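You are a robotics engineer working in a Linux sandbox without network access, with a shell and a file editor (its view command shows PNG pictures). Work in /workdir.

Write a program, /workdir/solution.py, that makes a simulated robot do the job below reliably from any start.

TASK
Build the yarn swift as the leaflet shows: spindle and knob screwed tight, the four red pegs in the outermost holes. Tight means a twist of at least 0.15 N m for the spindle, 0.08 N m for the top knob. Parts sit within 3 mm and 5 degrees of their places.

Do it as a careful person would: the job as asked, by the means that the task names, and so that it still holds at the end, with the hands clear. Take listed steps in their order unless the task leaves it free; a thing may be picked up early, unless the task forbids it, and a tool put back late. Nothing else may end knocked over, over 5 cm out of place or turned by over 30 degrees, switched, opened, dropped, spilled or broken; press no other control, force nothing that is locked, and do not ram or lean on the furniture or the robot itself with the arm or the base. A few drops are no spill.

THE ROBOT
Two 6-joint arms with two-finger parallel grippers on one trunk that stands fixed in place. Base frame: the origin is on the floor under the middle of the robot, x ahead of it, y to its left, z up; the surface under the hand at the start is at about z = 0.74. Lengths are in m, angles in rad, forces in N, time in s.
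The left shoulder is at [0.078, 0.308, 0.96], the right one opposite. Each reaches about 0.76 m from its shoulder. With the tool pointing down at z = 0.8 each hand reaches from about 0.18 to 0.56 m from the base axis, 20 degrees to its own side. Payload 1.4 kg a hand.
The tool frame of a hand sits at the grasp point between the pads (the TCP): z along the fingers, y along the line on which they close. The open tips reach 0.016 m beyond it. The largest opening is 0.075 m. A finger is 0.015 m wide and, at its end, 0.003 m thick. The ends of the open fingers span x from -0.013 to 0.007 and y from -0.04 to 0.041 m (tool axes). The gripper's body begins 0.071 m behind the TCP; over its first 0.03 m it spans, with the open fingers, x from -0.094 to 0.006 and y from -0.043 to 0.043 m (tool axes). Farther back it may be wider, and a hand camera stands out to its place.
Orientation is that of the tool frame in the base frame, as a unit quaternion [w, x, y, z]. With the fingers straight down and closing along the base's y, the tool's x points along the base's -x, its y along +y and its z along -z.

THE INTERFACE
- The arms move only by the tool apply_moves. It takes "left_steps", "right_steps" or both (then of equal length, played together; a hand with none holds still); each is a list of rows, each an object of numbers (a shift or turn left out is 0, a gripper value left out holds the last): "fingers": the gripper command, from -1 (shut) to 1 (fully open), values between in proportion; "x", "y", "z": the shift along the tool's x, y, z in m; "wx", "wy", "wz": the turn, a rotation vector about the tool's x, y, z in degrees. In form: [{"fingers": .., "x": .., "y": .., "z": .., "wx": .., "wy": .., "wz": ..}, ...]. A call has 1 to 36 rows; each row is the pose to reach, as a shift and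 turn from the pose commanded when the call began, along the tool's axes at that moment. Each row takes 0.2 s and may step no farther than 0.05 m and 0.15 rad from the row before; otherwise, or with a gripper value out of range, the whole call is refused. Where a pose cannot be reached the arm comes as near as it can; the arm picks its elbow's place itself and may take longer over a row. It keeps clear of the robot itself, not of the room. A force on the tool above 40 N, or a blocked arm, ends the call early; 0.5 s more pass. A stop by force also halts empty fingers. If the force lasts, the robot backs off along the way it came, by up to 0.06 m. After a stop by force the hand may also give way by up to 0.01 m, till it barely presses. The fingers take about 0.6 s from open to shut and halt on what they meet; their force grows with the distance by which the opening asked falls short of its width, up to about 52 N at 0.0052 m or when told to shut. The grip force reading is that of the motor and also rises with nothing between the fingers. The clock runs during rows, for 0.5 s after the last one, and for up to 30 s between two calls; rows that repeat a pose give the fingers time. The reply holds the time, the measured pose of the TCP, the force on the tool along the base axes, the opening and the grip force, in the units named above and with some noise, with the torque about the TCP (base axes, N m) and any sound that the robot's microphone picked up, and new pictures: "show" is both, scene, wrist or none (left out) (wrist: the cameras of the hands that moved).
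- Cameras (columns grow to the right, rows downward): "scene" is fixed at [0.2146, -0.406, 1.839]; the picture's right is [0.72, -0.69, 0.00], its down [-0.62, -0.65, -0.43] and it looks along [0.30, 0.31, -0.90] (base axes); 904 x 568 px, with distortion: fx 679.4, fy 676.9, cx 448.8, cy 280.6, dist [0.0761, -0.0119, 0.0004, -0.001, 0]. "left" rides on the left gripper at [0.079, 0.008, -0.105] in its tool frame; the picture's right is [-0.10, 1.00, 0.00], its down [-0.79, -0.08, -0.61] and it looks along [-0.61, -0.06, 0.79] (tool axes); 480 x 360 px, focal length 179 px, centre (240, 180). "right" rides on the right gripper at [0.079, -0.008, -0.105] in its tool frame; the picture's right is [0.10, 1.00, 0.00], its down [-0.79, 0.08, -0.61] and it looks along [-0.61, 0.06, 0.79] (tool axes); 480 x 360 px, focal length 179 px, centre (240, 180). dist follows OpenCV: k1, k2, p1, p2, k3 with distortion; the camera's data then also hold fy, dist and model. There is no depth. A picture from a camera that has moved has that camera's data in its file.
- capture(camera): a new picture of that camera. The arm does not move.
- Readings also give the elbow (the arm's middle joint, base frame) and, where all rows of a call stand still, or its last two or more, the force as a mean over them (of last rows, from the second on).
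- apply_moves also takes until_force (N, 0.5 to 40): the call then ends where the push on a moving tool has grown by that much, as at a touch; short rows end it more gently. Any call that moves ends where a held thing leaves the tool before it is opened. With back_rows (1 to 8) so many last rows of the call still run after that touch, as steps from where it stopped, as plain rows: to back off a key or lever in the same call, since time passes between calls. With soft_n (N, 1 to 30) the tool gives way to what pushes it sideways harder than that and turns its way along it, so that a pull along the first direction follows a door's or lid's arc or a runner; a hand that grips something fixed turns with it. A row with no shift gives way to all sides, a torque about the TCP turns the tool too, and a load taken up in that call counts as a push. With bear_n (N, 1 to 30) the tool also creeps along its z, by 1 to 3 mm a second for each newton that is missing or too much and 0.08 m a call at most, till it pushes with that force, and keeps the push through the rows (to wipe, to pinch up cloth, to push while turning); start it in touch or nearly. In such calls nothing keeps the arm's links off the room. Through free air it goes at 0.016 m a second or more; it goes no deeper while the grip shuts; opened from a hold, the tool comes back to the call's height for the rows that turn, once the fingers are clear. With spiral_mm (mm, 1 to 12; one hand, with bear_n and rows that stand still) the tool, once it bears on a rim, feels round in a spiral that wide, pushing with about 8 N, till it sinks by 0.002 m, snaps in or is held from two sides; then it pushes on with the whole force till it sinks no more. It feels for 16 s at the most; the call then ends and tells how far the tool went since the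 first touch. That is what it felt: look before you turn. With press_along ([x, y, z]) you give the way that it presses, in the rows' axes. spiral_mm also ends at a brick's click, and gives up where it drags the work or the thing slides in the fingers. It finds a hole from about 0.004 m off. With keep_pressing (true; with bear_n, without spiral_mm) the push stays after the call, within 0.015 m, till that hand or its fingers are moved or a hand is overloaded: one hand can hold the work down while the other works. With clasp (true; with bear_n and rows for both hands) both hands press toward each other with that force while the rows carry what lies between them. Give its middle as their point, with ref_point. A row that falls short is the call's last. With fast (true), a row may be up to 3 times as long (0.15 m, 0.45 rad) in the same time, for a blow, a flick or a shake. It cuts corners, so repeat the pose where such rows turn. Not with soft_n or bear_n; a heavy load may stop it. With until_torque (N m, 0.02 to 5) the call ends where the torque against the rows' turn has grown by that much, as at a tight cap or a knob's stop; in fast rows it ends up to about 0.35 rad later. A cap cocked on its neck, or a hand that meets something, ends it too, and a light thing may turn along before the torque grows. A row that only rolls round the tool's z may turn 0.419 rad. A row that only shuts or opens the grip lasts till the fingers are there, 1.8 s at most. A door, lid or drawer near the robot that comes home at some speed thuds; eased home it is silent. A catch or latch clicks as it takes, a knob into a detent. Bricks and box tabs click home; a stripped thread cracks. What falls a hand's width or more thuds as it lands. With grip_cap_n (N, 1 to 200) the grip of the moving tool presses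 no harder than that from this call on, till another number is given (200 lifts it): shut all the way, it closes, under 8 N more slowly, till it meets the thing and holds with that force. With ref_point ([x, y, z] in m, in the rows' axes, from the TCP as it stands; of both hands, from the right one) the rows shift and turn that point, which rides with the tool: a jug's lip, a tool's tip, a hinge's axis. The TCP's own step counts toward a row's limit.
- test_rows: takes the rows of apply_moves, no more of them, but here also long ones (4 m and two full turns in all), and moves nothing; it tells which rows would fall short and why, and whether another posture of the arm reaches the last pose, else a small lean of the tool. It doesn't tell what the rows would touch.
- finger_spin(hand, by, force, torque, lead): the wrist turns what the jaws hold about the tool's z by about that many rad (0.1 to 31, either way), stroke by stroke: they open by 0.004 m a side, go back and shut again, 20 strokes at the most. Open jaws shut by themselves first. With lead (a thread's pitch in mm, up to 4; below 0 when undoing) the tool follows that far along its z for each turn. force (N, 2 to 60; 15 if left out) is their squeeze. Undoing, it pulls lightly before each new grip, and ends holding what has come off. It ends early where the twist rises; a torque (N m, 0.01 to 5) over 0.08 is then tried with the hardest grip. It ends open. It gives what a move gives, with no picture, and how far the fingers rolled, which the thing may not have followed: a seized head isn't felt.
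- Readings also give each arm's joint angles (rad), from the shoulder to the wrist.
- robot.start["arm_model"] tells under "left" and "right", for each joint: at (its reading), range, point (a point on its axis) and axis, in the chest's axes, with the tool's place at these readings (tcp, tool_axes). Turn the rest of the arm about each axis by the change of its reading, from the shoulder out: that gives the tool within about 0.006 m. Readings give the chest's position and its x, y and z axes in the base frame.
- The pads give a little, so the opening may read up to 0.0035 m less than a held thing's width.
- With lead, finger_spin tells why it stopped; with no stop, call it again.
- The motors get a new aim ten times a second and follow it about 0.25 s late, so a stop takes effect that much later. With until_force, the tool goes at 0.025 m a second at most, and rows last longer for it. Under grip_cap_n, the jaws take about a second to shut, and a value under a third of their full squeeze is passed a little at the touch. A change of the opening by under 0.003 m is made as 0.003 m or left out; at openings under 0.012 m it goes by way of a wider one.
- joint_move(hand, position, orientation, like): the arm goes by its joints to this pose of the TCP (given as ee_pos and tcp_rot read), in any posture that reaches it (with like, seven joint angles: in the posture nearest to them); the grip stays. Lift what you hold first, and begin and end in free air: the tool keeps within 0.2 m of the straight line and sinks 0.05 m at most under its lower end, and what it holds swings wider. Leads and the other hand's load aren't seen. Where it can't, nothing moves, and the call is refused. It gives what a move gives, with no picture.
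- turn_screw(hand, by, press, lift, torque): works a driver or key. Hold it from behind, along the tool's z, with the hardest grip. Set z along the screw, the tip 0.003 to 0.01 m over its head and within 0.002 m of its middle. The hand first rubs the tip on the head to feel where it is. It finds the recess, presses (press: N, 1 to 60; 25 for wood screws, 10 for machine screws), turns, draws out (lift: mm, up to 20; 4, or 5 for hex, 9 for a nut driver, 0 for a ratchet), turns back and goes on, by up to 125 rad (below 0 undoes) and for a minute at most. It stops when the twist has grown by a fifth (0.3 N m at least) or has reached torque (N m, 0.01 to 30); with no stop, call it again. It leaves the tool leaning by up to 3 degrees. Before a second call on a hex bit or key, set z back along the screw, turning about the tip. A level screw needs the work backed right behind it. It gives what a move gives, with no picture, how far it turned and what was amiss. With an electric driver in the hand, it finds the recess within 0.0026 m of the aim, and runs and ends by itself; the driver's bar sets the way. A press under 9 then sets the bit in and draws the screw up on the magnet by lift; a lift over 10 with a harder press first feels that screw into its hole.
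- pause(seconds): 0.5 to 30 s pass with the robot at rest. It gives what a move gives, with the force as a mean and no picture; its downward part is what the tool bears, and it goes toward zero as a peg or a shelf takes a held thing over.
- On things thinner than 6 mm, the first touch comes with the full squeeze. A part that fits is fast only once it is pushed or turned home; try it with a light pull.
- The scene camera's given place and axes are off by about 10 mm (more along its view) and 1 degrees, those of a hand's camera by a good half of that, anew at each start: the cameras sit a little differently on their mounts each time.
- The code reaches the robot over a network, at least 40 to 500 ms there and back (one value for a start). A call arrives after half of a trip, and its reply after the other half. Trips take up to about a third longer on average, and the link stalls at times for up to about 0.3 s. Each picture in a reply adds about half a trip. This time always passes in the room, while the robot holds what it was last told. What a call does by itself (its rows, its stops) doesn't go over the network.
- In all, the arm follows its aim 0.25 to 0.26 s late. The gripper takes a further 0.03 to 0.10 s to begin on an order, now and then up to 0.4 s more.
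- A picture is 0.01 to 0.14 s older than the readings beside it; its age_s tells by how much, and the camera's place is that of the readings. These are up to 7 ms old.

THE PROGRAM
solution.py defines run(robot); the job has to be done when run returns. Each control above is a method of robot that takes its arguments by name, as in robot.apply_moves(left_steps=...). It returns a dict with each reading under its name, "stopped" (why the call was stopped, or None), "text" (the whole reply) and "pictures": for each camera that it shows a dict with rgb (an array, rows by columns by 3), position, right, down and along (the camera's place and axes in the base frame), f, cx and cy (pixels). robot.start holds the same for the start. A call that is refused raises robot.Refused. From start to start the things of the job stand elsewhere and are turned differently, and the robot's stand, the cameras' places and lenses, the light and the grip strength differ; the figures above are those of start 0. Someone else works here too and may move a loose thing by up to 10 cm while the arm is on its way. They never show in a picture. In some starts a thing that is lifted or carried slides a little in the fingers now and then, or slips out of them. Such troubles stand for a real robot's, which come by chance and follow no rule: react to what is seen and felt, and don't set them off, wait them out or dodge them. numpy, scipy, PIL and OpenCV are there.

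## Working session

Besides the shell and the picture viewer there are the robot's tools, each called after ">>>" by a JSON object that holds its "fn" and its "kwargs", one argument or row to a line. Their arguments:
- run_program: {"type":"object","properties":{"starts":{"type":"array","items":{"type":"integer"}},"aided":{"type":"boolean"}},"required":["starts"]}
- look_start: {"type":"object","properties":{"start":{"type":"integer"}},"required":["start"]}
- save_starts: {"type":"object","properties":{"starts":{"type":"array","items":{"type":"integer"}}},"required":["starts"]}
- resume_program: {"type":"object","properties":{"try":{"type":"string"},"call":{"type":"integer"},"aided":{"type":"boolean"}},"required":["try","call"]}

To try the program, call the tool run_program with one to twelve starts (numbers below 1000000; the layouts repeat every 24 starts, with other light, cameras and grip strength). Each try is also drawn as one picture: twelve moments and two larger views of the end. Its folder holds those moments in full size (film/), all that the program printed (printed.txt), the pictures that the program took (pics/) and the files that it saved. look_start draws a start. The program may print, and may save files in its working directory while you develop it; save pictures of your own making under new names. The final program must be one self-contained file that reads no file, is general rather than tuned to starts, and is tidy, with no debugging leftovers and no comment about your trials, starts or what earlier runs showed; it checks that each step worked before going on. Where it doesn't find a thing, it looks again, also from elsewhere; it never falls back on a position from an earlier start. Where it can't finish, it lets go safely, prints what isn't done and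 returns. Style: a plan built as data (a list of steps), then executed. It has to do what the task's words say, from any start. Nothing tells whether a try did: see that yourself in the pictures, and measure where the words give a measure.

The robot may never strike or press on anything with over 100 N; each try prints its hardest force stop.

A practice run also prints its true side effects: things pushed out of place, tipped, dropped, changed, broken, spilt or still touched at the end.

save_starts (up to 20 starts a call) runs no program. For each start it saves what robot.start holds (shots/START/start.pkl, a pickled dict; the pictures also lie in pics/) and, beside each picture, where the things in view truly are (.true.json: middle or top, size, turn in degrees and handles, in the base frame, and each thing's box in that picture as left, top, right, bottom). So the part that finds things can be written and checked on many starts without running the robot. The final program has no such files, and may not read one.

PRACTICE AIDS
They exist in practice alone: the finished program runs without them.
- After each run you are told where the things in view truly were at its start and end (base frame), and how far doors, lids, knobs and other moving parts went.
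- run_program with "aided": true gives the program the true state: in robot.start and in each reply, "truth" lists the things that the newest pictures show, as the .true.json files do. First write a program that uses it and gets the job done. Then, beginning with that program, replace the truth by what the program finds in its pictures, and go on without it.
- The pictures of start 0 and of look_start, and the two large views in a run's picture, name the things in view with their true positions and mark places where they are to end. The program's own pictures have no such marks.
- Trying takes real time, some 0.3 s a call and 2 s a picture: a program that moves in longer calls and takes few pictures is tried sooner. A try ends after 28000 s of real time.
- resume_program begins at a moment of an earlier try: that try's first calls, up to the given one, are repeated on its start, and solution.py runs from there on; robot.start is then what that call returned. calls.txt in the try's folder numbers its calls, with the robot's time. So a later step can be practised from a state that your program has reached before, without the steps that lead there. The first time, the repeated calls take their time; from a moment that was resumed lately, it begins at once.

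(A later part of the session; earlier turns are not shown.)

```bash
cd /workdir; ls; ls src dev; wc -l src/*.py; cat solution.py | head -60
```

```text
build.sh
dev
pics
runs
shots
solution.py
src
start0
tmp
dev:
__pycache__
apart.py
base.py
cover.py
ends.py
exp_torque.py
eye.py
final.py
findtest.py
fit0.py
geo.py
harness.py
holder.py
lint.py
pics.py
reg.py
rep.py
resid.py
show.py
slides.py
slips.py
spbias.py
sptest.py
stats.py
swift.py
t_fall.py
t_knob.py
t_lean.py
t_peg.py
t_regard.py
t_slant.py
t_wash.py
tilts.py
tl.py
tr.sh
truth.py
viz.py
woods.py
wrapper.py
zoom.py

src:
a_geometry.py
b_shapes.py
c_vision.py
d_hands.py
e_planning.py
f_bench.py
g_skills.py
h_steps.py
   166 src/a_geometry.py
   246 src/b_shapes.py
   575 src/c_vision.py
   161 src/d_hands.py
   224 src/e_planning.py
   225 src/f_bench.py
   339 src/g_skills.py
   242 src/h_steps.py
  2178 total
import sys; sys.path.insert(0,'/workdir/dev')
from harness import *
def run(robot):
    seed=int(abs(robot.start['left_ee_pos'][0])*1e5+abs(robot.start['right_ee_pos'][1])*1e7)
    dropper({'cross foot':.3,'collar':.4,'ring':.4,'lower arm':.3,'upper arm':.3,'washer':.4,'knob':.4,**dict.fromkeys(swift.PEGS,.8)},seed)
    drive(robot,verbose=True,attempts=4,stop=18,skip=(14,15,16,17))
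```

```bash
cd /workdir; cat src/a_*.py src/b_*.py
```

```text
"""Builds the yarn swift of the leaflet with two arms, guided by the cameras on the hands.

One Kalman filter holds the poses of all parts and the errors of the arms and their cameras. It is
corrected by matching the edges of simple solids to each picture. The steps in PLAN use it to grasp,
carry, fit and screw the parts, and each step checks its result before the next one begins.
"""
from contextlib import suppress
from dataclasses import dataclass, replace
from functools import cached_property
from itertools import product

import cv2
import numpy as np
from scipy.spatial.transform import Rotation

MM = 1e-3
DEG = np.pi / 180
UP = np.array([0.0, 0.0, 1.0])


class Trouble(Exception):
    """A step did not work out."""


class Lost(Trouble):
    """A part is not where it was thought to be."""

    def __init__(self, part):
        super().__init__(f"the {part.name} is not where it was")
        self.part = part


# ---------------------------------------------------------------------------------------------
# Frames
# ---------------------------------------------------------------------------------------------

def rx(angle):
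    c, s = np.cos(angle), np.sin(angle)
    return np.array([[1, 0, 0], [0, c, -s], [0, s, c]])


def ry(angle):
    c, s = np.cos(angle), np.sin(angle)
    return np.array([[c, 0, s], [0, 1, 0], [-s, 0, c]])


def rz(angle):
    c, s = np.cos(angle), np.sin(angle)
    return np.array([[c, -s, 0], [s, c, 0], [0, 0, 1]])


def frame(position=(0, 0, 0), rotation=np.eye(3)):
    pose = np.eye(4)
    pose[:3, :3], pose[:3, 3] = rotation, position
    return pose


def flat(x=0.0, y=0.0, z=0.0, yaw=0.0):
    return frame((x, y, z), rz(yaw))


def inv(pose):
    return frame(-pose[:3, 3] @ pose[:3, :3], pose[:3, :3].T)


def apply(pose, points):
    return np.asarray(points) @ pose[:3, :3].T + pose[:3, 3]


def nudge(step):
    """The pose that a shift and a rotation vector stand for."""
    return frame(step[:3], cv2.Rodrigues(np.array(step[3:], float))[0])


def twist(pose):
    """The shift and the rotation vector of a pose."""
    return np.r_[pose[:3, 3], Rotation.from_matrix(pose[:3, :3]).as_rotvec()]


def adjoint(pose):
    """Takes a small twist in a frame's own axes to the axes of its parent."""
    result = np.zeros((6, 6))
    result[:3, :3] = result[3:, 3:] = pose[:3, :3]
    result[:3, 3:] = np.cross(pose[:3, 3], pose[:3, :3].T).T
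    return result


def unit(vectors):
    return vectors / np.maximum(np.linalg.norm(vectors, axis=-1, keepdims=True), 1e-12)


def wrap(angle, period=2 * np.pi):
    return (angle + period / 2) % period - period / 2


def yaw_of(pose):
    return np.arctan2(pose[1, 0], pose[0, 0])


def spread(x, y, z, about_x, about_y, about_z):
    """Standard deviations of a pose, given in mm and degrees."""
    return np.array([x * MM, y * MM, z * MM, about_x * DEG, about_y * DEG, about_z * DEG])


def doubt(*sigmas, pose=np.eye(4)):
    """The covariance of a pose, in its own axes, with these standard deviations in the axes of its parent."""
    axes = np.kron(np.eye(2), pose[:3, :3])
    return axes.T @ np.diag(spread(*sigmas) ** 2) @ axes


# ---------------------------------------------------------------------------------------------
# Arm kinematics
# ---------------------------------------------------------------------------------------------

SIDES = {"left": 1, "right": -1}
DOWN = np.diag([-1.0, 1.0, -1.0])
LOWEST = np.array([-2.5, -1.53, 0.5, -1.53, -1.5, -2.05])
HIGHEST = np.array([2.5, 2.05, 3.05, 1.535, 1.5, 2.05])
UPPER_ARM, FOREARM, ELBOW_BEND = 0.264, np.hypot(0.245, 0.06), np.arctan2(0.06, 0.245)
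LINKS = np.array([[0, 0, 0], [0.02, 0, 0], [0, 0, UPPER_ARM], [0.245, 0, 0.06], [0, 0, -0.074], [0, 0, 0]])
WRIST_TO_TOOL = np.array([-0.044, 0, -0.1663])


def shoulder(side):
    return np.array([0.06, 0.3 * SIDES[side], 0.96])


def pointing(yaw, lean):
    """The tool's axes with the fingers down, tilted by lean toward the heading yaw."""
    return rz(yaw) @ ry(-lean) @ DOWN


def forward(side, angles):
    """The tool's pose and, as columns, the twist that each joint gives it."""
    point, axes, screws = shoulder(side), np.eye(3), np.zeros((6, 6))
    turns = angles - np.array([0, 0, 1, 1, 0, 0]) * np.pi / 2
    for joint, about in enumerate((2, 1, 1, 1, 0, 2)):
        point = point + axes @ LINKS[joint]
        screws[:3, joint], screws[3:, joint] = point, axes[:, about]
        axes = axes @ (rx, ry, rz)[about](turns[joint])
    screws[:3] = np.cross(screws[:3].T, screws[3:].T).T
    return frame(point + axes @ WRIST_TO_TOOL, axes @ DOWN), screws


def backward(side, poses):
    """The joint angles for one tool pose or an array of them; a straight elbow where out of reach."""
    axes = poses[..., :3, :3] @ DOWN
    x, y, z = np.moveaxis(poses[..., :3, 3] - axes @ WRIST_TO_TOOL - shoulder(side), -1, 0)
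    heading = np.arctan2(y, x)
    c, s = np.cos(heading)[..., None], np.sin(heading)[..., None]
    ahead, across = c * axes[..., 0, :] + s * axes[..., 1, :], c * axes[..., 1, :] - s * axes[..., 0, :]
    pitch = np.arctan2(ahead[..., 2], axes[..., 2, 2])
    out = np.hypot(x, y) - LINKS[1, 0] - LINKS[4, 2] * np.sin(pitch)
    up = z - LINKS[4, 2] * np.cos(pitch)
    bend = np.arccos(np.clip((out ** 2 + up ** 2 - UPPER_ARM ** 2 - FOREARM ** 2) / (2 * UPPER_ARM * FOREARM), -1, 1))
    lift = np.arctan2(out, up) - np.arctan2(FOREARM * np.sin(bend), UPPER_ARM + FOREARM * np.cos(bend))
    elbow = bend + ELBOW_BEND
    return np.stack([heading, lift, elbow, pitch + np.pi - lift - elbow,
                     -np.arcsin(across[..., 2]), np.arctan2(across[..., 0], across[..., 1])], -1)


def slack(angles):
    """How far the joint nearest to its limit is from it. A nearly straight elbow soon runs out of way."""
    return np.minimum((angles - LOWEST) * [1, 1, 0.2, 1, 1, 1], HIGHEST - angles).min(-1)


# ---------------------------------------------------------------------------------------------
# Shapes
# ---------------------------------------------------------------------------------------------

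UNKNOWN, FELT, TABLE, PINE, WALNUT, RED, WHITE, BRASS, BLACK, STEEL, SHEEN, HOLE, GRIPPER = range(13)
# Brightness, warmth and greenness of each material against the felt, on a logarithmic scale.
COLOURS = np.array([[0, 0, 0], [0, 0, 0], [0.2, 0.13, 0.45], [0.45, 0.65, 0.18], [-0.1, 0.7, -0.05],
                    [-0.1, 1.05, -0.8], [0.85, 0.2, 0.05], [0.2, 1.25, 0.9], [-0.6, 0.1, 0],
                    [0, 0.1, 0], [0.5, 0.1, 0], [-2, 0, 0], [-2, 0.05, 0]])
OUTER_HOLE, HOLE_PITCH = 0.19, 0.035


class Shape:
    """The convex solids and the sharp edges of a thing, given in mm in its own frame."""

    def __init__(self):
        self.lofts, self.cones, self.holes, self.lines, self.solids = [], [], [], [], []

    def line(self, *corners):
        for start, end in zip(corners, corners[1:]):
            self.lines.append(self.dotted(np.array(start) * MM, np.array(end) * MM))
        return self

    @staticmethod
    def dotted(start, end):
        count = max(1, int(np.linalg.norm(end - start) / MM))
        step = (end - start) / count
        return start + np.outer(np.arange(count) + 0.5, step), np.tile(step, (count, 1))

    def circle(self, x, z, radius):
        count = 4 * max(8, int(1.5 * radius))
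        for quarter in np.split((np.arange(count) + 0.5) * 2 * np.pi / count, 4):
            c, s = radius * np.cos(quarter), radius * np.sin(quarter)
            self.lines.append((np.c_[x + c, s, z + 0 * c] * MM, np.c_[-s, c, 0 * c] * 2 * np.pi / count * MM))
        return self

    def loft(self, low, high, material):
        """The solid between two level rectangles, each given as (x0, x1, y0, y1, z)."""
        low, high = np.array(low) * MM, np.array(high) * MM
        signs = np.array([-1, 1, -1, 1])
        slopes = (high[:4] - low[:4]) / (high[4] - low[4])
        normals = np.vstack([signs[:, None] * np.c_[[1, 1, 0, 0], [0, 0, 1, 1], -slopes], -UP, UP])
        limits = np.r_[signs * (low[:4] - slopes * low[4]), -low[4], high[4]]
        self.lofts.append((normals, limits, material))
        self.solids.append(np.array([point for x0, x1, y0, y1, z in np.linspace(low, high, 4)
                                     for point in product(np.linspace(x0, x1, 2 + int((x1 - x0) / 0.02)),
                                                          np.linspace(y0, y1, 2 + int((y1 - y0) / 0.02)), [z])]))
        return self

    def box(self, x, y, z, material):
        return self.loft((*x, *y, z[0]), (*x, *y, z[1]), material)

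    def outline(self, corners, y):
        """The edges of a prism with these (x, z) corners."""
        for (x0, z0), (x1, z1) in zip(corners, corners[1:] + corners[:1]):
            self.line((x1, y[0], z1), (x0, y[0], z0), (x0, y[1], z0), (x1, y[1], z1))
        return self

    def block(self, x, y, z, material):
        return self.box(x, y, z, material).outline([(x[0], z[0]), (x[1], z[0]), (x[1], z[1]), (x[0], z[1])], y)

    def lathe(self, profile, material):
        """A round solid about z with these (radius, z) corners."""
        for (r0, z0), (r1, z1) in zip(profile, profile[1:]):
            if z1 > z0:
                self.cones.append((np.array([z0, z1, r0, r1]) * MM, material))
                self.solids.append(np.array([(r * np.cos(angle), r * np.sin(angle), z) for r, z in ((r0, z0), (r1, z1))
                                             for angle in np.arange(0, 360, 30) * DEG]) * MM)
        for radius, z in profile:
            self.circle(0, z, radius)
        return self

    def hole(self, x, z, radius):
        self.holes.append(np.array([x, z, radius]) * MM)
        return self.circle(x, z, radius)

    @cached_property
    def cloud(self):
        return np.vstack(self.solids)

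    @cached_property
    def corners(self):
        return np.array(list(product(*zip(self.cloud.min(0) - MM, self.cloud.max(0) + MM))))

    def edges(self, eye):
        """Points on the edges as seen from eye, their steps along the edge and the edge's number."""
        lines = list(self.lines)
        for (z0, z1, r0, r1), _ in self.cones:
            sine = (r0 + (r1 - r0) * (eye[2] - z0) / (z1 - z0)) / max(np.hypot(eye[0], eye[1]), 1e-9)
            if abs(sine) < 1:
                for angle in np.arctan2(eye[1], eye[0]) + np.array([1, -1]) * np.arccos(sine):
                    out = np.array([np.cos(angle), np.sin(angle), 0])
                    lines.append(self.dotted(r0 * out + z0 * UP, r1 * out + z1 * UP))
        points, steps = zip(*lines)
        return np.vstack(points), np.vstack(steps), np.repeat(np.arange(len(lines)), [len(p) for p in points])

    def cast(self, eye, rays):
        """The depth, material and normal of the first surface on each ray from eye."""
        depth, material, normal = np.full(len(rays), np.inf), np.zeros(len(rays), int), np.zeros(rays.shape)

        def record(reached, hit, stuff):
            hit &= (reached > 0) & (reached < depth)
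            depth[hit], material[hit] = reached[hit], stuff
            return hit

        with np.errstate(all="ignore"):
            for normals, limits, stuff in self.lofts:
                rate = normals @ rays.T
                crossing = (limits - normals @ eye)[:, None] / rate
                entries = np.where(rate < 0, crossing, -np.inf)
                entry = entries.max(0)
                hit = record(entry, entry <= np.where(rate >= 0, crossing, np.inf).min(0), stuff)
                normal[hit] = unit(normals)[entries[:, hit].argmax(0)]
            for (z0, z1, r0, r1), stuff in self.cones:
                slope = (r1 - r0) / (z1 - z0)
                level = r0 + slope * (eye[2] - z0)
                a = rays[:, 0] ** 2 + rays[:, 1] ** 2 - (slope * rays[:, 2]) ** 2
                b = rays[:, :2] @ eye[:2] - level * slope * rays[:, 2]
                entry = (-b - np.sqrt(b * b - a * (eye[:2] @ eye[:2] - level ** 2))) / a
                hit = record(entry, abs(eye[2] + entry * rays[:, 2] - (z0 + z1) / 2) <= (z1 - z0) / 2, stuff)
                outward = unit(eye[:2] + entry[hit, None] * rays[hit, :2])
                normal[hit] = unit(np.c_[outward, np.full(len(outward), -slope)])
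                for z, radius, facing in ((z0, r0, -1), (z1, r1, 1)):
                    if (eye[2] - z) * facing > 0:
                        entry = (z - eye[2]) / rays[:, 2]
                        off = np.hypot(eye[0] + entry * rays[:, 0], eye[1] + entry * rays[:, 1])
                        normal[record(entry, off <= radius, stuff)] = facing * UP
            spots = eye + depth[:, None] * rays
            for x, z, radius in self.holes:
                material[(abs(spots[:, 2] - z) < 1e-5) & (np.hypot(spots[:, 0] - x, spots[:, 1]) < radius)] = HOLE
        return depth, material, normal


def lapped_bar(length, width, height, material, notch_up):
    """A bar along x with a half-lap notch that takes another of its kind."""
    end, notch, half, y = length / 2, width / 2 + 0.5, height / 2, (-width / 2, width / 2)
    whole, cut = (0, height) if notch_up else (height, 0)
    shape = Shape().box((-end, -notch), y, (0, height), material).box((notch, end), y, (0, height), material)
    shape.box((-notch, notch), y, sorted((whole, half)), material)
    return shape.outline([(-end, whole), (end, whole), (end, cut), (notch, cut), (notch, half),
                          (-notch, half), (-notch, cut), (-end, cut)], y)


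def long_arm(notch_up):
    shape = lapped_bar(420, 28.2, 18, PINE, notch_up).hole(0, 9 if notch_up else 18, 5.7)
    for x in (OUTER_HOLE - HOLE_PITCH * np.arange(3)) / MM:
        shape.hole(x, 18, 5).hole(-x, 18, 5)
    return shape


def finger(sign):
    """A finger in the tool's axes, with its gripping face at y = 0."""
    sections = [(-65, -94, 25), (-48.5, -70, 23.4), (-14, -27, 8.75), (1.5, -18.2, 5.2), (16, -5.3, 2.9)]
    rectangles = [(back, 6, *sorted((0, sign * thick)), z) for z, back, thick in sections]
    shape = Shape()
    for low, high in zip(rectangles, rectangles[1:]):
        shape.loft(low, high, GRIPPER)
    shape.line(*[(6, sign * thick, z) for z, _, thick in sections[1:]])
    return shape.line(*[(back, 0, z) for z, back, _ in sections[2:]])


FINGERS = {sign: finger(sign) for sign in (1, -1)}
PALM = Shape().box((-94, 7), (-45, 45), (-102, -56), GRIPPER).box((-80, -8), (-36, 36), (-200, -102), GRIPPER)
CAMERA = Shape().box((-16, 16), (-16, 16), (-32, -1), GRIPPER)
BOARD_X, BOARD_Y, BOARD_THICKNESS = 0.18, 0.37, 0.008
BOARD = Shape().block((-180, 180), (-370, 370), (-8, 0), FELT)
TABLE_TOP = Shape().box((-215, 400), (-520, 620), (-30, -8), TABLE)
# The holders that are fixed to the board, with their places on it.
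HOLDERS = {
    "peg block": (flat(0.095, 0.2975), Shape().block((-55, 55), (-47.5, 47.5), (0, 14), PINE)),
    "spindle holder": (flat(0.13, 0.19), Shape().lathe([(20, 0), (20, 11)], PINE)),
    "washer pin": (flat(-0.125, -0.27), Shape().lathe([(7, 0), (7, 9), (3.5, 9), (3.5, 17)], PINE)),
}
PEG_SEATS = [HOLDERS["peg block"][0] @ flat(x * MM, y * MM) for x in (-35, 35) for y in (-27.5, 27.5)]
# The room that is left to the leaflet behind the board and to the cloths beside it.
KEEP_OUT = Shape().box((-170, 120), (385, 650), (-8, 50), UNKNOWN)
for rise in range(0, 260, 30):
    KEEP_OUT.box((200 + rise / 2, 450), (-600, -35), (-8, rise + 15), UNKNOWN)
TRUNK = Shape().box((100, 150), (-560, 560), (740, 855), UNKNOWN)
PLAY = 0.014    # how much wider than a part the fingers open for it


@dataclass(frozen=True)
class Grip:
    """How the fingers hold an upright thing. Lengths are in mm, heights count from its underside."""
    girth: float            # how wide it is between the fingers
    tips: float             # the height of the fingertips
    waist: float            # the height of the middle of the grip
    offsets: tuple = (0,)   # how far along it from its middle the grip may lie

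    @property
    def opening(self):
        return self.girth * MM + PLAY

    def fits(self, opening):
        return -4 < opening / MM - self.girth < 2.5


@dataclass(frozen=True)
class Kind:
    """A sort of thing. Lengths are in mm."""
    shape: Shape
    material: int
    length: float           # its outline from above when it lies loose ...
    width: float
    level: float            # ... at the height where that shows best
    grip: Grip
    weight: float = 0       # in N
    topples: bool = False   # whether it is a round thing that lies on its side when loose

    @property
    def disc(self):
        return self.length == self.width

    @property
    def round(self):
        return self.disc or self.topples

    @property
    def rests(self):
        """The poses that it may have within its outline."""
        on_its_side = frame(np.array([-self.length, 0, self.width]) / 2 * MM, ry(np.pi / 2))
        return [on_its_side, flat(yaw=np.pi) @ on_its_side] if self.topples else [np.eye(4)]


FOOT = (WALNUT, 240, 40, 14, Grip(40, 3, 11, (-55, -38, 38, 55)), 1.3)
ARM = (PINE, 420, 28, 13, Grip(28, 2.5, 10, (-70, -50, -34, 34, 50, 70)), 1.1)
KINDS = {
    "studded foot": Kind(lapped_bar(240, 40, 20, WALNUT, True).lathe([(3, 10), (3, 31)], STEEL), *FOOT),
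    "cross foot": Kind(lapped_bar(240, 40, 20, WALNUT, False).hole(0, 20, 3.6), *FOOT),
    "lower arm": Kind(long_arm(True), *ARM),
    "upper arm": Kind(long_arm(False), *ARM),
    "collar": Kind(Shape().lathe([(22, 0), (22, 40)], WALNUT).hole(0, 40, 5.4),
                   WALNUT, 44, 44, 22, Grip(44, 10, 24), 0.4),
    "ring": Kind(Shape().lathe([(17, 0), (17, 8)], WHITE).hole(0, 8, 5.4),
                 WHITE, 34, 34, 8, Grip(34, 1, 5)),
    "washer": Kind(Shape().lathe([(13.4, 0), (13.4, 3)], BRASS),
                   BRASS, 27, 27, 2, Grip(27, -0.5, 1.5)),
    "knob": Kind(Shape().lathe([(14.7, 0), (14.7, 11), (13.5, 15), (9, 18), (1, 19)], BLACK),
                 BLACK, 30, 30, 9, Grip(30, 2, 8)),
    "spindle": Kind(Shape().lathe([(10, 0), (10, 19.7)], STEEL).lathe([(10, 19.7), (4.9, 25.5)], SHEEN)
                    .lathe([(4.9, 25.5), (4.9, 70), (2.8, 70), (2.8, 80)], STEEL),
                    STEEL, 20, 20, 20, Grip(10, 34, 50), 0.8),
    "peg": Kind(Shape().lathe([(4.5, 0), (4.5, 20), (7, 23), (5.8, 79.5), (8, 87), (7.5, 93.5), (5.5, 96)], RED),
                RED, 96, 14.6, 7, Grip(13, 54, 70), topples=True),
}
```

```bash
cd /workdir; cat src/c_*.py
```

```text
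# ---------------------------------------------------------------------------------------------
# Pictures
# ---------------------------------------------------------------------------------------------

RANDOM = np.random.default_rng(0)


def colour(rgb):
    """Brightness, warmth and greenness, on the scale of COLOURS."""
    red, green, blue = np.moveaxis(np.log(np.maximum(rgb, 0) + 8), -1, 0)
    return np.stack([(red + green + blue) / 3, red - blue, 1.2 * (2 * green - red - blue)], -1)


def ramp(values, low, high):
    return np.clip((values - low) / (high - low), 0, 1)


def lookup(image, pixels, method=cv2.INTER_LINEAR):
    pixels = pixels.astype(np.float32)
    return cv2.remap(image, pixels[..., 0], pixels[..., 1], method, borderMode=cv2.BORDER_REPLICATE)


class Picture:
    def __init__(self, data):
        self.rgb = data["rgb"].astype(np.float32)
        self.light = self.rgb ** 2 / 255
        self.focal = data["f"]
        self.centre = np.array([data["cx"], data["cy"]]) - 0.5
        self.size = np.array(self.rgb.shape[1::-1])

    def project(self, points):
        return points[..., :2] / np.maximum(points[..., 2:], 1e-6) * self.focal + self.centre

    def rays(self, pixels):
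        return np.c_[(pixels - self.centre) / self.focal, np.ones(len(pixels))]

    def holds(self, pixels, border=5):
        return ((pixels > border) & (pixels < self.size - 1 - border)).all(-1)

    @cached_property
    def colours(self):
        """The colour of each pixel, with the tint of the grey things taken out."""
        colours = colour(cv2.GaussianBlur(self.rgb, (0, 0), 1.0))
        tint = np.array([-0.07, 0.02])
        for _ in range(3):
            tint = np.median(colours[(abs(colours[..., 1:] - tint) < [0.3, 0.2]).all(-1)][:, 1:], 0)
        return (colours - np.r_[0, tint]).astype(np.float32)

    def likeness(self, material):
        """How much each pixel looks like the material, and whether it tells at all."""
        bright, warm, green = np.moveaxis(self.colours, -1, 0)
        wood, tells = ramp(warm, 0.25, 0.45), np.ones_like(warm)
        if material == TABLE:
            return ramp(green, 0.12, 0.3) * (1 - wood), 1 - wood
        if material == BRASS:
            return ramp(warm, 0.4, 0.7) * ramp(green, 0.25, 0.45), tells
        if material == RED:
            return ramp(warm, 0.45, 0.75) * ramp(green, -0.25, -0.45), tells
        if material == WHITE:
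            return bright / 0.8, 1 - wood
        if material == BLACK:
            return np.minimum(warm, 0.1) * 2 - bright / 0.8, 1 - wood
        if material == PINE:
            return wood * ramp(green, 0.01, 0.09) * ramp(green, 0.6, 0.4), tells
        return wood * ramp(green, 0.06, -0.02) * ramp(green, -0.4, -0.25), tells


@dataclass
class Edges:
    """Points on the predicted edges in a picture, and the real edges found across each."""
    owner: np.ndarray
    along: np.ndarray       # the point's x in the frame of its owner
    mark: np.ndarray        # whether its edge runs across that x, so that it fixes a bar lengthwise
    crease: np.ndarray      # whether it lies between two faces of its owner
    pixels: np.ndarray
    normals: np.ndarray
    slopes: np.ndarray      # how far each state of the filter shifts the point, in pixels
    noise: np.ndarray
    weight: np.ndarray
    places: np.ndarray      # half-pixel steps across the edge, refined at the real edges
    strength: np.ndarray

    @classmethod
    def none(cls, states):
        return cls(np.zeros(0, int), np.zeros(0), *np.zeros((2, 0), bool), *np.zeros((2, 0, 2)),
                   np.zeros((0, states)), *np.zeros((2, 0)), *np.zeros((2, 0, 1)))

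    def __len__(self):
        return len(self.owner)

    def __getitem__(self, chosen):
        return Edges(*(values[chosen] for values in vars(self).values()))

    def nearest(self, shift, blur):
        """The place of the best real edge near each shifted point, and how well it fits."""
        fit = self.strength * np.exp(-0.5 * ((self.places - shift[:, None]) / blur) ** 2)
        best = np.arange(len(self)), fit.argmax(1)
        return self.places[best], fit[best]

    def confirmed(self, step):
        return self.nearest(self.slopes @ step, 0.4 + self.noise[:, None])[1] > 0.35

    def search(self, cov, start):
        """The likely change of the state that lays most points on real edges, and their number."""
        root = np.linalg.cholesky(cov + 1e-14 * np.eye(len(cov)))
        effect = self.slopes @ root
        basis = root @ np.linalg.eigh(effect.T @ effect)[1][:, -7:]
        effect, shift = self.slopes @ basis, self.slopes @ start
        span = self.places.shape[1]
        steps = (np.arange(span) - span // 2) / 2
        rows = np.arange(len(self)) * (span + 2)
        best, mean, scatter = np.zeros(7), np.zeros(7), 1.5 * np.eye(7)
        first = np.clip(np.sqrt((effect ** 2).sum(1).mean()) / 2, 0.6, 4)
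        for blur in np.geomspace(first, 0.6, int(3 + 2.5 * first)):
            kernel = np.exp(-0.5 * ((steps[:, None] - steps) / blur) ** 2)
            table = np.pad(np.minimum(self.strength @ kernel, 1), ((0, 0), (1, 1))).ravel()
            trials = np.vstack([0 * best, best, RANDOM.multivariate_normal(mean, scatter, 250)])
            columns = np.clip(2 * (shift + trials @ effect.T) + span // 2 + 1.5, 0, span + 1).astype(int)
            scores = table[rows + columns].sum(1) - 0.5 * (trials ** 2).sum(1)
            elite = trials[np.argsort(-scores)[:25]]
            scatter = 0.25 * scatter + 0.75 * (elite - mean).T @ (elite - mean) / len(elite)
            best, mean = elite[0], elite.mean(0)
        step, _ = self.solve(cov, -start, start + basis @ best)
        return step, self.nearest(self.slopes @ step, 0.25 + self.noise[:, None])[1].sum()

    def solve(self, cov, gone, step):
        """A robust Kalman update from step on, for a state that lies by gone off its prior mean."""
        for blur in (1.0, 0.7, 0.5, 0.4):
            places, fit = self.nearest(self.slopes @ step, blur + self.noise[:, None])
            weighted = self.slopes.T * (self.weight * fit)
            after = np.linalg.solve(np.eye(len(cov)) + cov @ weighted @ self.slopes, cov)
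            step = after @ (weighted @ (places + self.slopes @ gone)) - gone
        return step, (after + after.T) / 2


def scan(picture, pixels, normals, materials, sides, reach):
    """Looks across predicted edges for real ones with the right change of colour."""
    steps = np.arange(-2 * reach - 5, 2 * reach + 6) / 2
    grid = pixels[:, None] + steps[:, None] * normals[:, None]
    along = (normals[:, ::-1] * [1, -1])[:, None]
    light = sum(lookup(picture.light, grid + k * along, cv2.INTER_CUBIC) for k in (-1, 0, 1)) / 3
    pairs = (light[:, 1:] + light[:, :-1]) / 2
    rise = np.linalg.norm(pairs[:, 5:-2] - pairs[:, 2:-5], axis=2)
    before, here, after = rise[:, :-2], rise[:, 1:-1], rise[:, 2:]
    places = steps[5:-5] + np.clip((before - after) / np.minimum(before - 2 * here + after, -1e-6), -1, 1) / 4
    shades = colour(np.sqrt(255 * np.maximum(pairs, 0)))
    change = shades[:, 9:] - shades[:, :-9]
    expected = COLOURS[materials[1]] - COLOURS[materials[0]]
    expected[:, 0] -= sides[1] * 1.0 - sides[0]
    hue = (expected[:, 1:] ** 2).sum(1, keepdims=True)
    by_hue = ramp((change[..., 1:] * expected[:, None, 1:]).sum(2) / np.maximum(hue, 1e-6), 0.15, 0.4)
    by_shade = ramp(change[..., 0] * np.sign(expected[:, :1]), 0.08, 0.3)
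    by_any = ramp(np.linalg.norm(change, axis=2), 0.15, 0.5)
    gleam = (materials == SHEEN).any(0) & (materials == STEEL).any(0)
    loose = np.isin(materials, (UNKNOWN, STEEL, SHEEN, WHITE)).any(0) & ~gleam
    plain = np.isin(materials, (HOLE, GRIPPER)).any(0) | (hue[:, 0] < 0.1)
    # Red looks black in the shadow of a hand.
    leaves_red = (materials[0] == RED) * 1.0 - (materials[1] == RED)
    black = ramp(np.minimum(shades[:, 9:, 0], shades[:, :-9, 0]), 3.8, 3.4)
    by_hue = np.maximum(by_hue, black * ramp(change[..., 0] * leaves_red[:, None], 0.5, 1))
    strength = np.select([(loose | plain & (abs(expected[:, 0]) < 0.35))[:, None], plain[:, None]],
                         [by_any, by_shade], by_hue)
    strongest = cv2.dilate(here, np.ones((1, 9)))
    return places, strength * ((here >= before) & (here > after)) * ramp(here / (strongest + 1e-6), 0.4, 0.9)


# ---------------------------------------------------------------------------------------------
# The estimate of the world
# ---------------------------------------------------------------------------------------------

class Node:
    """A frame with a pose in its parent. Its error, a twist in its own axes, is part of the filter."""

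    def __init__(self, name, parent, pose, shape=None, kind=None):
        self.name, self.parent, self.pose, self.kind = name, parent, pose, kind
        self.shape = kind.shape if kind else shape
        self.states = None
        self.stray = None       # how it may get displaced unnoticed, as a covariance
        self.play = None        # how far it may wander from one picture to the next, as standard deviations
        self.steady = False     # whether pictures serve only to tell that it has not strayed
        self.known = True

    def world(self):
        return self.parent.world() @ self.pose if self.parent else self.pose

    def under(self, node):
        return self is node or self.parent is not None and self.parent.under(node)

    def fallen(self):
        return self.world()[2, 2] < 0.5

    def found(self):
        return self.known and (self.parent is None or self.parent.found())

    def motions(self):
        return adjoint(self.world())

    def correct(self, step):
        self.pose = self.pose @ nudge(step)


class Tool(Node):
    """A tool frame at the end of joints whose readings are off by a lasting and a passing error."""
    OFFSETS = np.array([0.012, 0.01, 0.01, 0.04, 0.035, 0.035])
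    WOBBLE = np.array([0.004, 0.003, 0.003, 0.005, 0.004, 0.004])

    def __init__(self, side, parent, angles):
        super().__init__(side, parent, None, PALM)
        self.angles, self.errors = angles, np.zeros(12)
        self.errors[3] = 0.05
        self.correct(0)

    def offsets(self):
        return self.errors[:6] + self.errors[6:]

    def motions(self):
        return np.tile(adjoint(self.parent.world()) @ self.screws, 2)

    def correct(self, step):
        self.errors = self.errors + step
        self.pose, self.screws = forward(self.name, self.angles + self.offsets())


class Sighting:
    """The edge points of a thing that a picture should show, and those of them that it does."""

    def __init__(self, edges, hits):
        self.edges, self.hits, self.count = edges, hits, len(hits)
        self.share = hits.mean() if self.count else 0.0
        self.score = self.count * (2 * self.share - 1)

    def __getitem__(self, chosen):
        return Sighting(self.edges[chosen], self.hits[chosen])

    @property
    def marks(self):
        return self[self.edges.mark]

    @property
    def merit(self):
        return self.score + 2 * self.marks.score

    def missing(self, kind):
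        """Whether so little of the thing shows that it cannot be there. Metal and black never show well."""
        return self.count >= 20 and self.share < (0.25 if kind.material in (STEEL, BRASS, BLACK) else 0.4)

    def convincing(self, kind):
        return self.count >= 25 and self.share > (0.55 if kind.material == STEEL else 0.65)


class World:
    """Where everything is, in the frame of the work board: the origin lies in the middle of its top."""

    def __init__(self):
        self.nodes, self.cov = [], np.zeros((0, 0))
        self.board = self.add(Node("board", None, np.eye(4), BOARD))
        self.table = self.add(Node("table", self.board, np.eye(4), TABLE_TOP))
        self.holders = [self.add(Node(name, self.board, *holder)) for name, holder in HOLDERS.items()]
        self.trunk = self.add(Node("trunk", None, flat(-0.43, -0.06, -0.748)), spread(60, 100, 3, 0.1, 0.1, 2.5))

    def add(self, node, sigmas=None):
        self.nodes.append(node)
        if sigmas is not None:
            node.states = slice(len(self.cov), len(self.cov) + len(sigmas))
            self.cov = np.pad(self.cov, (0, len(sigmas)))
            self.loosen(node, sigmas)
        return node

    def bodies(self):
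        return [node for node in self.nodes if node.shape and node.found()]

    def memory(self):
        return self.cov.copy(), [dict(vars(node)) for node in self.nodes]

    def recall(self, memory):
        self.cov = memory[0].copy()
        for node, state in zip(self.nodes, memory[1]):
            vars(node).update(state)

    def jacobian(self, node):
        """The twist of a node for each state of the filter."""
        result = np.zeros((6, len(self.cov)))
        while node:
            if node.states:
                result[:, node.states] = node.motions()
            node = node.parent
        return result

    def correct(self, step):
        for node in self.nodes:
            if node.states:
                node.correct(step[node.states])

    def widened(self, cov, node, extra):
        cov = cov.copy()
        cov[node.states, node.states] += extra
        return cov

    def loosen(self, node, sigmas):
        self.cov = self.widened(self.cov, node, np.diag(sigmas ** 2))

    def reset(self, node, parent, pose, sigmas):
        """Forgets what was known of a node and puts it somewhere anew."""
        node.parent, node.pose, node.known, node.steady, node.play = parent, pose, True, False, None
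        self.cov[node.states] = self.cov[:, node.states] = 0
        self.loosen(node, sigmas)

    def reparent(self, node, parent):
        """Lets a node move with another parent from now on."""
        change = np.eye(len(self.cov))
        change[node.states] = adjoint(inv(node.world())) @ (self.jacobian(node) - self.jacobian(parent))
        self.cov = change @ self.cov @ change.T
        node.parent, node.pose, node.steady, node.play = parent, inv(parent.world()) @ node.world(), False, None

    def relative(self, node, other, axes):
        """The twist of node against other, in the frame axes, for each state of the filter."""
        return adjoint(inv(axes)) @ (self.jacobian(node) - self.jacobian(other))

    def inform(self, slopes, misses, sigmas):
        """A Kalman update with something that is known apart from the pictures."""
        gain = np.linalg.solve(slopes @ self.cov @ slopes.T + np.diag(np.square(sigmas)), slopes @ self.cov).T
        self.correct(gain @ misses)
        self.cov = self.cov - gain @ slopes @ self.cov

    def move(self, tool, angles):
        """Takes new joint readings; the passing errors change the more, the farther the arm went."""
        passing = slice(tool.states.start + 6, tool.states.stop)
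        kept = np.exp(-abs(angles - tool.angles).max() / 0.25)
        self.cov[passing] *= kept
        self.cov[:, passing] *= kept
        self.cov[passing, passing] += np.diag(tool.WOBBLE ** 2 * (1.2 - kept ** 2))
        tool.angles = angles
        tool.correct(np.r_[np.zeros(6), (kept - 1) * tool.errors[6:]])

    def cast(self, view, rays, bodies):
        """What the rays of a camera at view meet first: depth, material, normal and the node's number."""
        depth, material = np.full(len(rays), np.inf), np.zeros(len(rays), int)
        normal, owner = np.zeros(rays.shape), np.full(len(rays), -1)
        for node in bodies:
            pose = node.world()
            seen = inv(view) @ pose
            corners = apply(seen, node.shape.corners)
            bounds = corners[:, :2] / np.maximum(corners[:, 2:], 1e-4)
            near = np.flatnonzero(((rays[:, :2] >= bounds.min(0)) & (rays[:, :2] <= bounds.max(0))).all(1))
            if len(near) and corners[:, 2].max() > 0:
                found = node.shape.cast(inv(seen)[:3, 3], rays[near] @ seen[:3, :3])
                first = found[0] < depth[near]
                hit = near[first]
                depth[hit], material[hit], owner[hit] = found[0][first], found[1][first], self.nodes.index(node)
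                normal[hit] = found[2][first] @ pose[:3, :3].T
        return depth, material, normal, owner

    def outlines(self, picture, view, nodes):
        """Evenly spaced points on the edges of the nodes that fall into the picture."""
        rows = [np.zeros((0, 9))]
        for node in nodes:
            seen = inv(view) @ node.world()
            own, steps, lines = node.shape.edges(inv(seen)[:3, 3])
            points = apply(seen, own)
            pixels = picture.project(points)
            mark = abs(unit(steps)[:, 0]) < 0.9
            steps = picture.project(points + steps @ seen[:3, :3].T) - pixels
            spacing = 6 if node is self.board else 1.5 if node.shape.corners.max() < 0.1 else 3
            passed = np.cumsum(np.minimum(np.linalg.norm(steps, axis=1) / spacing, 1)).astype(int)
            kept = (np.diff(passed, prepend=0) > 0) & picture.holds(pixels) & (points[:, 2] > 0.02)
            number = self.nodes.index(node)
            rows.append(np.c_[points, unit(steps[:, ::-1]) * [-1, 1], own[:, 0], mark, 0 * lines + number,
                              lines + 1000 * number][kept])
        rows = np.vstack(rows)
        return rows[:, :3], rows[:, 3:5], rows[:, 5], rows[:, 6] > 0, *rows[:, 7:].astype(int).T

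    def edges(self, picture, camera, nodes, reach=10):
        """The edges of the nodes that the camera should see, matched with the picture."""
        view = camera.world()
        points, normals, along, mark, owner, lines = self.outlines(picture, view, nodes)
        pixels = picture.project(points)
        rays = picture.rays(np.vstack([pixels + k * normals for k in (-2.6, -0.5, 0, 0.5, 2.6)]))
        depth, material, facing, met = (values.reshape(5, len(points), *values.shape[1:])
                                        for values in self.cast(view, rays, self.bodies()))
        own, side = met == owner, facing[..., 2] < 0.6
        alike = (material[:, None] == material) & ((facing[:, None] * facing).sum(-1) > 0.5 * np.isfinite(depth) - 0.01)
        crowded = ~(alike[0, 1] & alike[3, 4])
        border = material[1] != material[3]
        fringe = border & (own[[1, 3]] & side[[1, 3]] & own[[0, 4]] & ~side[[0, 4]]).any(0)
        grounded = border & (own[[0, 4]] & side[[0, 4]] & (depth[[4, 0]] < depth[2] + 0.008)).any(0)
        outline = (own | (depth > points[:, 2] - 0.005)).all(0) & (material[0] != material[4]) & ~fringe
        crease = own.all(0) & ~border & ~crowded & (material[0] != BRASS)
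        kept = (depth[2] > points[:, 2] - MM) & own[[1, 3]].any(0) & ~alike[1, 3] & (outline | crease)
        if not kept.any():
            return Edges.none(len(self.cov))
        noise = np.where(crowded | grounded | (material == STEEL).any(0), 0.55, 0.25)[kept]
        points, pixels, normals, along, mark, crease, owner, lines = (
            values[kept] for values in (points, pixels, normals, along, mark, crease, owner, lines))
        material, sides = material[[0, 4]][:, kept], side[[0, 4]][:, kept]
        noise[owner == self.nodes.index(self.board)] = 0.6
        _, line, counts = np.unique(lines, return_inverse=True, return_counts=True)
        pull = np.c_[normals, -(normals * points[:, :2]).sum(1) / points[:, 2]] * picture.focal / points[:, 2:]
        pull, slopes = np.c_[pull, np.cross(points, pull)], np.zeros((len(points), len(self.cov)))
        for number in np.unique(owner):
            slopes[owner == number] = pull[owner == number] @ self.relative(self.nodes[number], camera, view)
        weight = 1 / (noise ** 2 * (1 + 0.12 * counts[line]))
        return Edges(owner, along, mark, crease, pixels, normals, slopes, noise, weight,
                     *scan(picture, pixels, normals, material, sides, reach))

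    def locate(self, picture, camera, nodes):
        """Brings the camera's pose near enough to the truth that single edges can be told apart."""
        def agreement():
            edges = self.edges(picture, camera, nodes)
            return edges.confirmed(edges.search(self.cov, np.zeros(len(self.cov)))[0]).mean() if len(edges) > 60 else 1

        before, memory = agreement(), self.memory()
        for sigma in (0.004, 0.012, 0.03) if before < 0.7 else ():
            self.loosen(camera.parent, np.repeat([0, sigma], 6))
            self.adjust(picture, camera, nodes, self.cov, (30, 12))
            if agreement() > max(before + 0.15, 0.65):
                return
            self.recall(memory)

    def observe(self, picture, camera, focus=()):
        """Corrects the estimate with a picture, and tells how well each part in it was seen."""
        nodes = [self.board, *self.holders] + [node for node in self.bodies() if node.kind]
        for node in nodes:
            if node.play is not None:
                self.loosen(node, node.play)
        self.locate(picture, camera, [node for node in nodes if node.under(self.board)])
        edges = self.edges(picture, camera, nodes)
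        prior, strayed = self.cov, set()
        step = still = np.zeros(len(prior))

        def members(node, apart):
            inner = [other for other in apart if other.under(node) and other is not node]
            return np.isin(edges.owner, [number for number, other in enumerate(self.nodes)
                                         if other.under(node) and not any(map(other.under, inner))])

        used = members(self.board, focus)
        if used.any():
            step, _ = edges[used].search(prior, step)
        step, cov = edges[used].solve(prior, still, step)
        movable = [node for node in nodes if node in focus or node.stray is not None]
        for node in sorted(movable, key=lambda node: not any(map(node.under, focus))):
            chosen = members(node, movable)
            part = edges[chosen]
            if len(part) < 10 or used[chosen].all() and (len(part) < 30 or part.confirmed(step).mean() > 0.6):
                continue
            near, score = part.search(cov, step)
            if node.stray is not None:
                wider, better = part.search(self.widened(cov, node, node.stray), near)
                if better > score + 3 + 0.1 * len(part) and part.confirmed(wider).mean() > 0.5:
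                    prior, near = self.widened(prior, node, node.stray), wider
                    strayed.add(node)
            if node in strayed or not node.steady:
                used |= chosen
                step, cov = edges[used].solve(prior, still, near)
        self.correct(step)
        if len(edges) and abs(edges.slopes @ step).max() > 1:
            edges = self.edges(picture, camera, nodes, reach=3)
            idle = [number for number, node in enumerate(self.nodes) if node.steady and node not in strayed]
            step, cov = edges[~np.isin(edges.owner, idle)].solve(prior, step, still)
            self.correct(step)
        self.cov = cov
        TRACE(*["STRAYED " + node.name for node in strayed])
        return Sighting(edges, edges.confirmed(step))[~edges.crease]

    def of(self, sighting, node):
        """The share of a sighting that belongs to a node and to what sits on it."""
        numbers = [number for number, other in enumerate(self.nodes) if other.under(node)]
        return sighting[np.isin(sighting.edges.owner, numbers)]

    def adjust(self, picture, camera, nodes, cov, reaches):
        """Fits the edges of some nodes alone, from afar; returns the covariance after it."""
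        gone = step = np.zeros(len(cov))
        for reach in reaches:
            edges = self.edges(picture, camera, nodes, reach)
            if len(edges) < 10:
                return cov, Sighting(edges, np.zeros(len(edges)))
            step = edges.search(cov * (reach / reaches[0]) ** 2, 0 * step)[0] if reach > 3 else 0 * step
            step, after = edges.solve(cov, gone, step)
            self.correct(step)
            gone = gone + step
        return after, Sighting(edges, edges.confirmed(step))

    def register(self, picture, camera):
        """Finds the board in a picture, from any first guess; tells whether that has worked."""
        memory = self.memory()
        for _ in range(5):
            self.frame_board(picture, camera)
            self.cov, seen = self.adjust(picture, camera, [self.board], self.cov, (8, 3))
            TRACE("register", seen.count, round(seen.share, 2))
            if seen.count >= 25 and seen.share > 0.6:
                return True
            self.recall(memory)
        return False

    def frame_board(self, picture, camera):
        """Lays the board's outline roughly on the border between the felt and the table."""
        view = camera.world()
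        pixels = RANDOM.uniform(0, picture.size - 1, (4000, 2))
        green, tells = (lookup(image, pixels[None])[0] for image in picture.likeness(TABLE))
        rays = picture.rays(pixels)
        free = np.isinf(self.cast(view, rays, [node for node in self.bodies() if not node.under(self.board)])[0])
        kept = free & (tells > 0.9) & (rays @ view[2, :3] < -0.45)
        rays, green = rays[kept], green[kept]
        slopes = self.relative(camera, self.board, view)
        prior = slopes @ self.cov @ slopes.T
        mean, scatter = np.zeros(6), prior
        for soft in np.geomspace(0.02, 0.002, 16):
            trials = RANDOM.multivariate_normal(mean, scatter, 300)
            eyes = apply(view, trials[:, :3])[:, :, None]
            aims = view[:3, :3] @ Rotation.from_rotvec(trials[:, 3:]).as_matrix() @ rays.T
            spots = eyes - aims * eyes[:, 2:] / np.minimum(aims[:, 2:], -0.05)
            beyond = np.maximum(abs(spots[:, 0]) - BOARD_X, abs(spots[:, 1]) - BOARD_Y)
            inside = ramp(beyond, soft, -soft)
            scores = (inside * (0.5 - 2 * green) + (1 - inside) * (2 * green - 1) * ramp(beyond, 0.04, 0.025)).sum(1)
            elite = trials[np.argsort((trials @ np.linalg.inv(prior) * trials).sum(1) - scores)[:30]]
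            scatter = 0.3 * scatter + 0.7 * (elite - mean).T @ (elite - mean) / len(elite)
            mean = elite.mean(0)
        self.inform(slopes, mean, spread(5, 5, 5, 0.8, 0.8, 0.8))

    def lying(self, x, y, yaw=0.0):
        """The pose of a thing that rests at this place on the board, or on the table beside it."""
        beside = abs(x) > BOARD_X or abs(y) > BOARD_Y
        return flat(x, y, -BOARD_THICKNESS * beside, yaw)

    def candidates(self, picture, camera, node):
        """Places on the board where a patch of the node's colour and size shows, the best first."""
        kind = node.kind
        cell = max(3, kind.length / 70) * MM
        xs, ys = np.arange(-0.215, 0.28, cell), np.arange(-0.56, 0.5, cell)
        grid = np.stack(np.meshgrid(xs, ys, [kind.level * MM], indexing="ij"), -1)[:, :, 0]
        pixels = picture.project(apply(inv(camera.world()), grid))
        shown = picture.holds(pixels, 1)
        others = [other for other in self.bodies() if other not in (node, self.board, self.table)]
        shown[shown] = np.isinf(self.cast(camera.world(), picture.rays(pixels[shown]), others)[0])
        like, tells = (lookup(image, pixels) for image in picture.likeness(kind.material))
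        tells = tells * shown
        half = int((kind.length / 2 + 18) * MM / cell)
        u, v = np.mgrid[-half:half + 1, -half:half + 1] * cell / MM

        def mean(weights):
            kernel = (weights / weights.sum()).astype(np.float32)
            total, seen = (cv2.filter2D(image, -1, kernel, borderType=cv2.BORDER_CONSTANT)
                           for image in (like * tells, tells))
            return total / np.maximum(seen, 0.01), seen

        best, turn = np.zeros(shown.shape), np.zeros(shown.shape)
        for yaw in [0] if kind.disc else np.arange(0, np.pi, 16 / kind.length):
            along, across = u * np.cos(yaw) + v * np.sin(yaw), v * np.cos(yaw) - u * np.sin(yaw)
            if kind.disc:
                beyond, weight = np.hypot(u, v) - kind.width / 2, 1.0
                sectors = [np.cos(np.arctan2(v, u) - angle) > 0.7 for angle in np.arange(0, 360, 60) * DEG]
            else:
                beyond = np.maximum(abs(along) - kind.length / 2, abs(across) - kind.width / 2)
                weight, sectors = 1.0 + 4 * (abs(along) > kind.length / 2 - 15), [True]
            inner, seen = mean(weight * (beyond < -1))
            outer = np.sort([mean(weight * sector * (beyond > 3) * (beyond < 14))[0] for sector in sectors], 0)
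            score = (inner - outer[len(outer) // 2:].mean(0)) * ramp(seen, 0.4, 0.75)
            turn[score > best], best = yaw, np.maximum(best, score)
        peaks = np.argwhere((best > 0.15) & (best == cv2.dilate(best, np.ones((11, 11)))))
        peaks = sorted(map(tuple, peaks), key=lambda peak: -best[peak])[:6]
        return [self.lying(*grid[peak][:2], turn[peak]) for peak in peaks]

    def try_at(self, picture, camera, node, parent, pose, cov, shape=None):
        """Fits a node with what sits on it near a pose, and changes nothing; returns its pose and sighting."""
        memory = self.memory()
        node.parent, node.pose, node.known, node.shape = parent, pose, True, shape or node.shape
        nodes = [other for other in self.bodies() if other.under(node)]
        _, seen = self.adjust(picture, camera, nodes, self.widened(0 * self.cov, node, cov), (10, 5, 3))
        pose = node.pose
        self.recall(memory)
        return pose, seen

    def best_of(self, picture, camera, node, parent, poses, cov):
        """The best of the fits near several poses."""
        fits = [self.try_at(picture, camera, node, parent, pose, cov) for pose in poses]
        return max(fits, key=lambda fit: fit[1].merit)
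```

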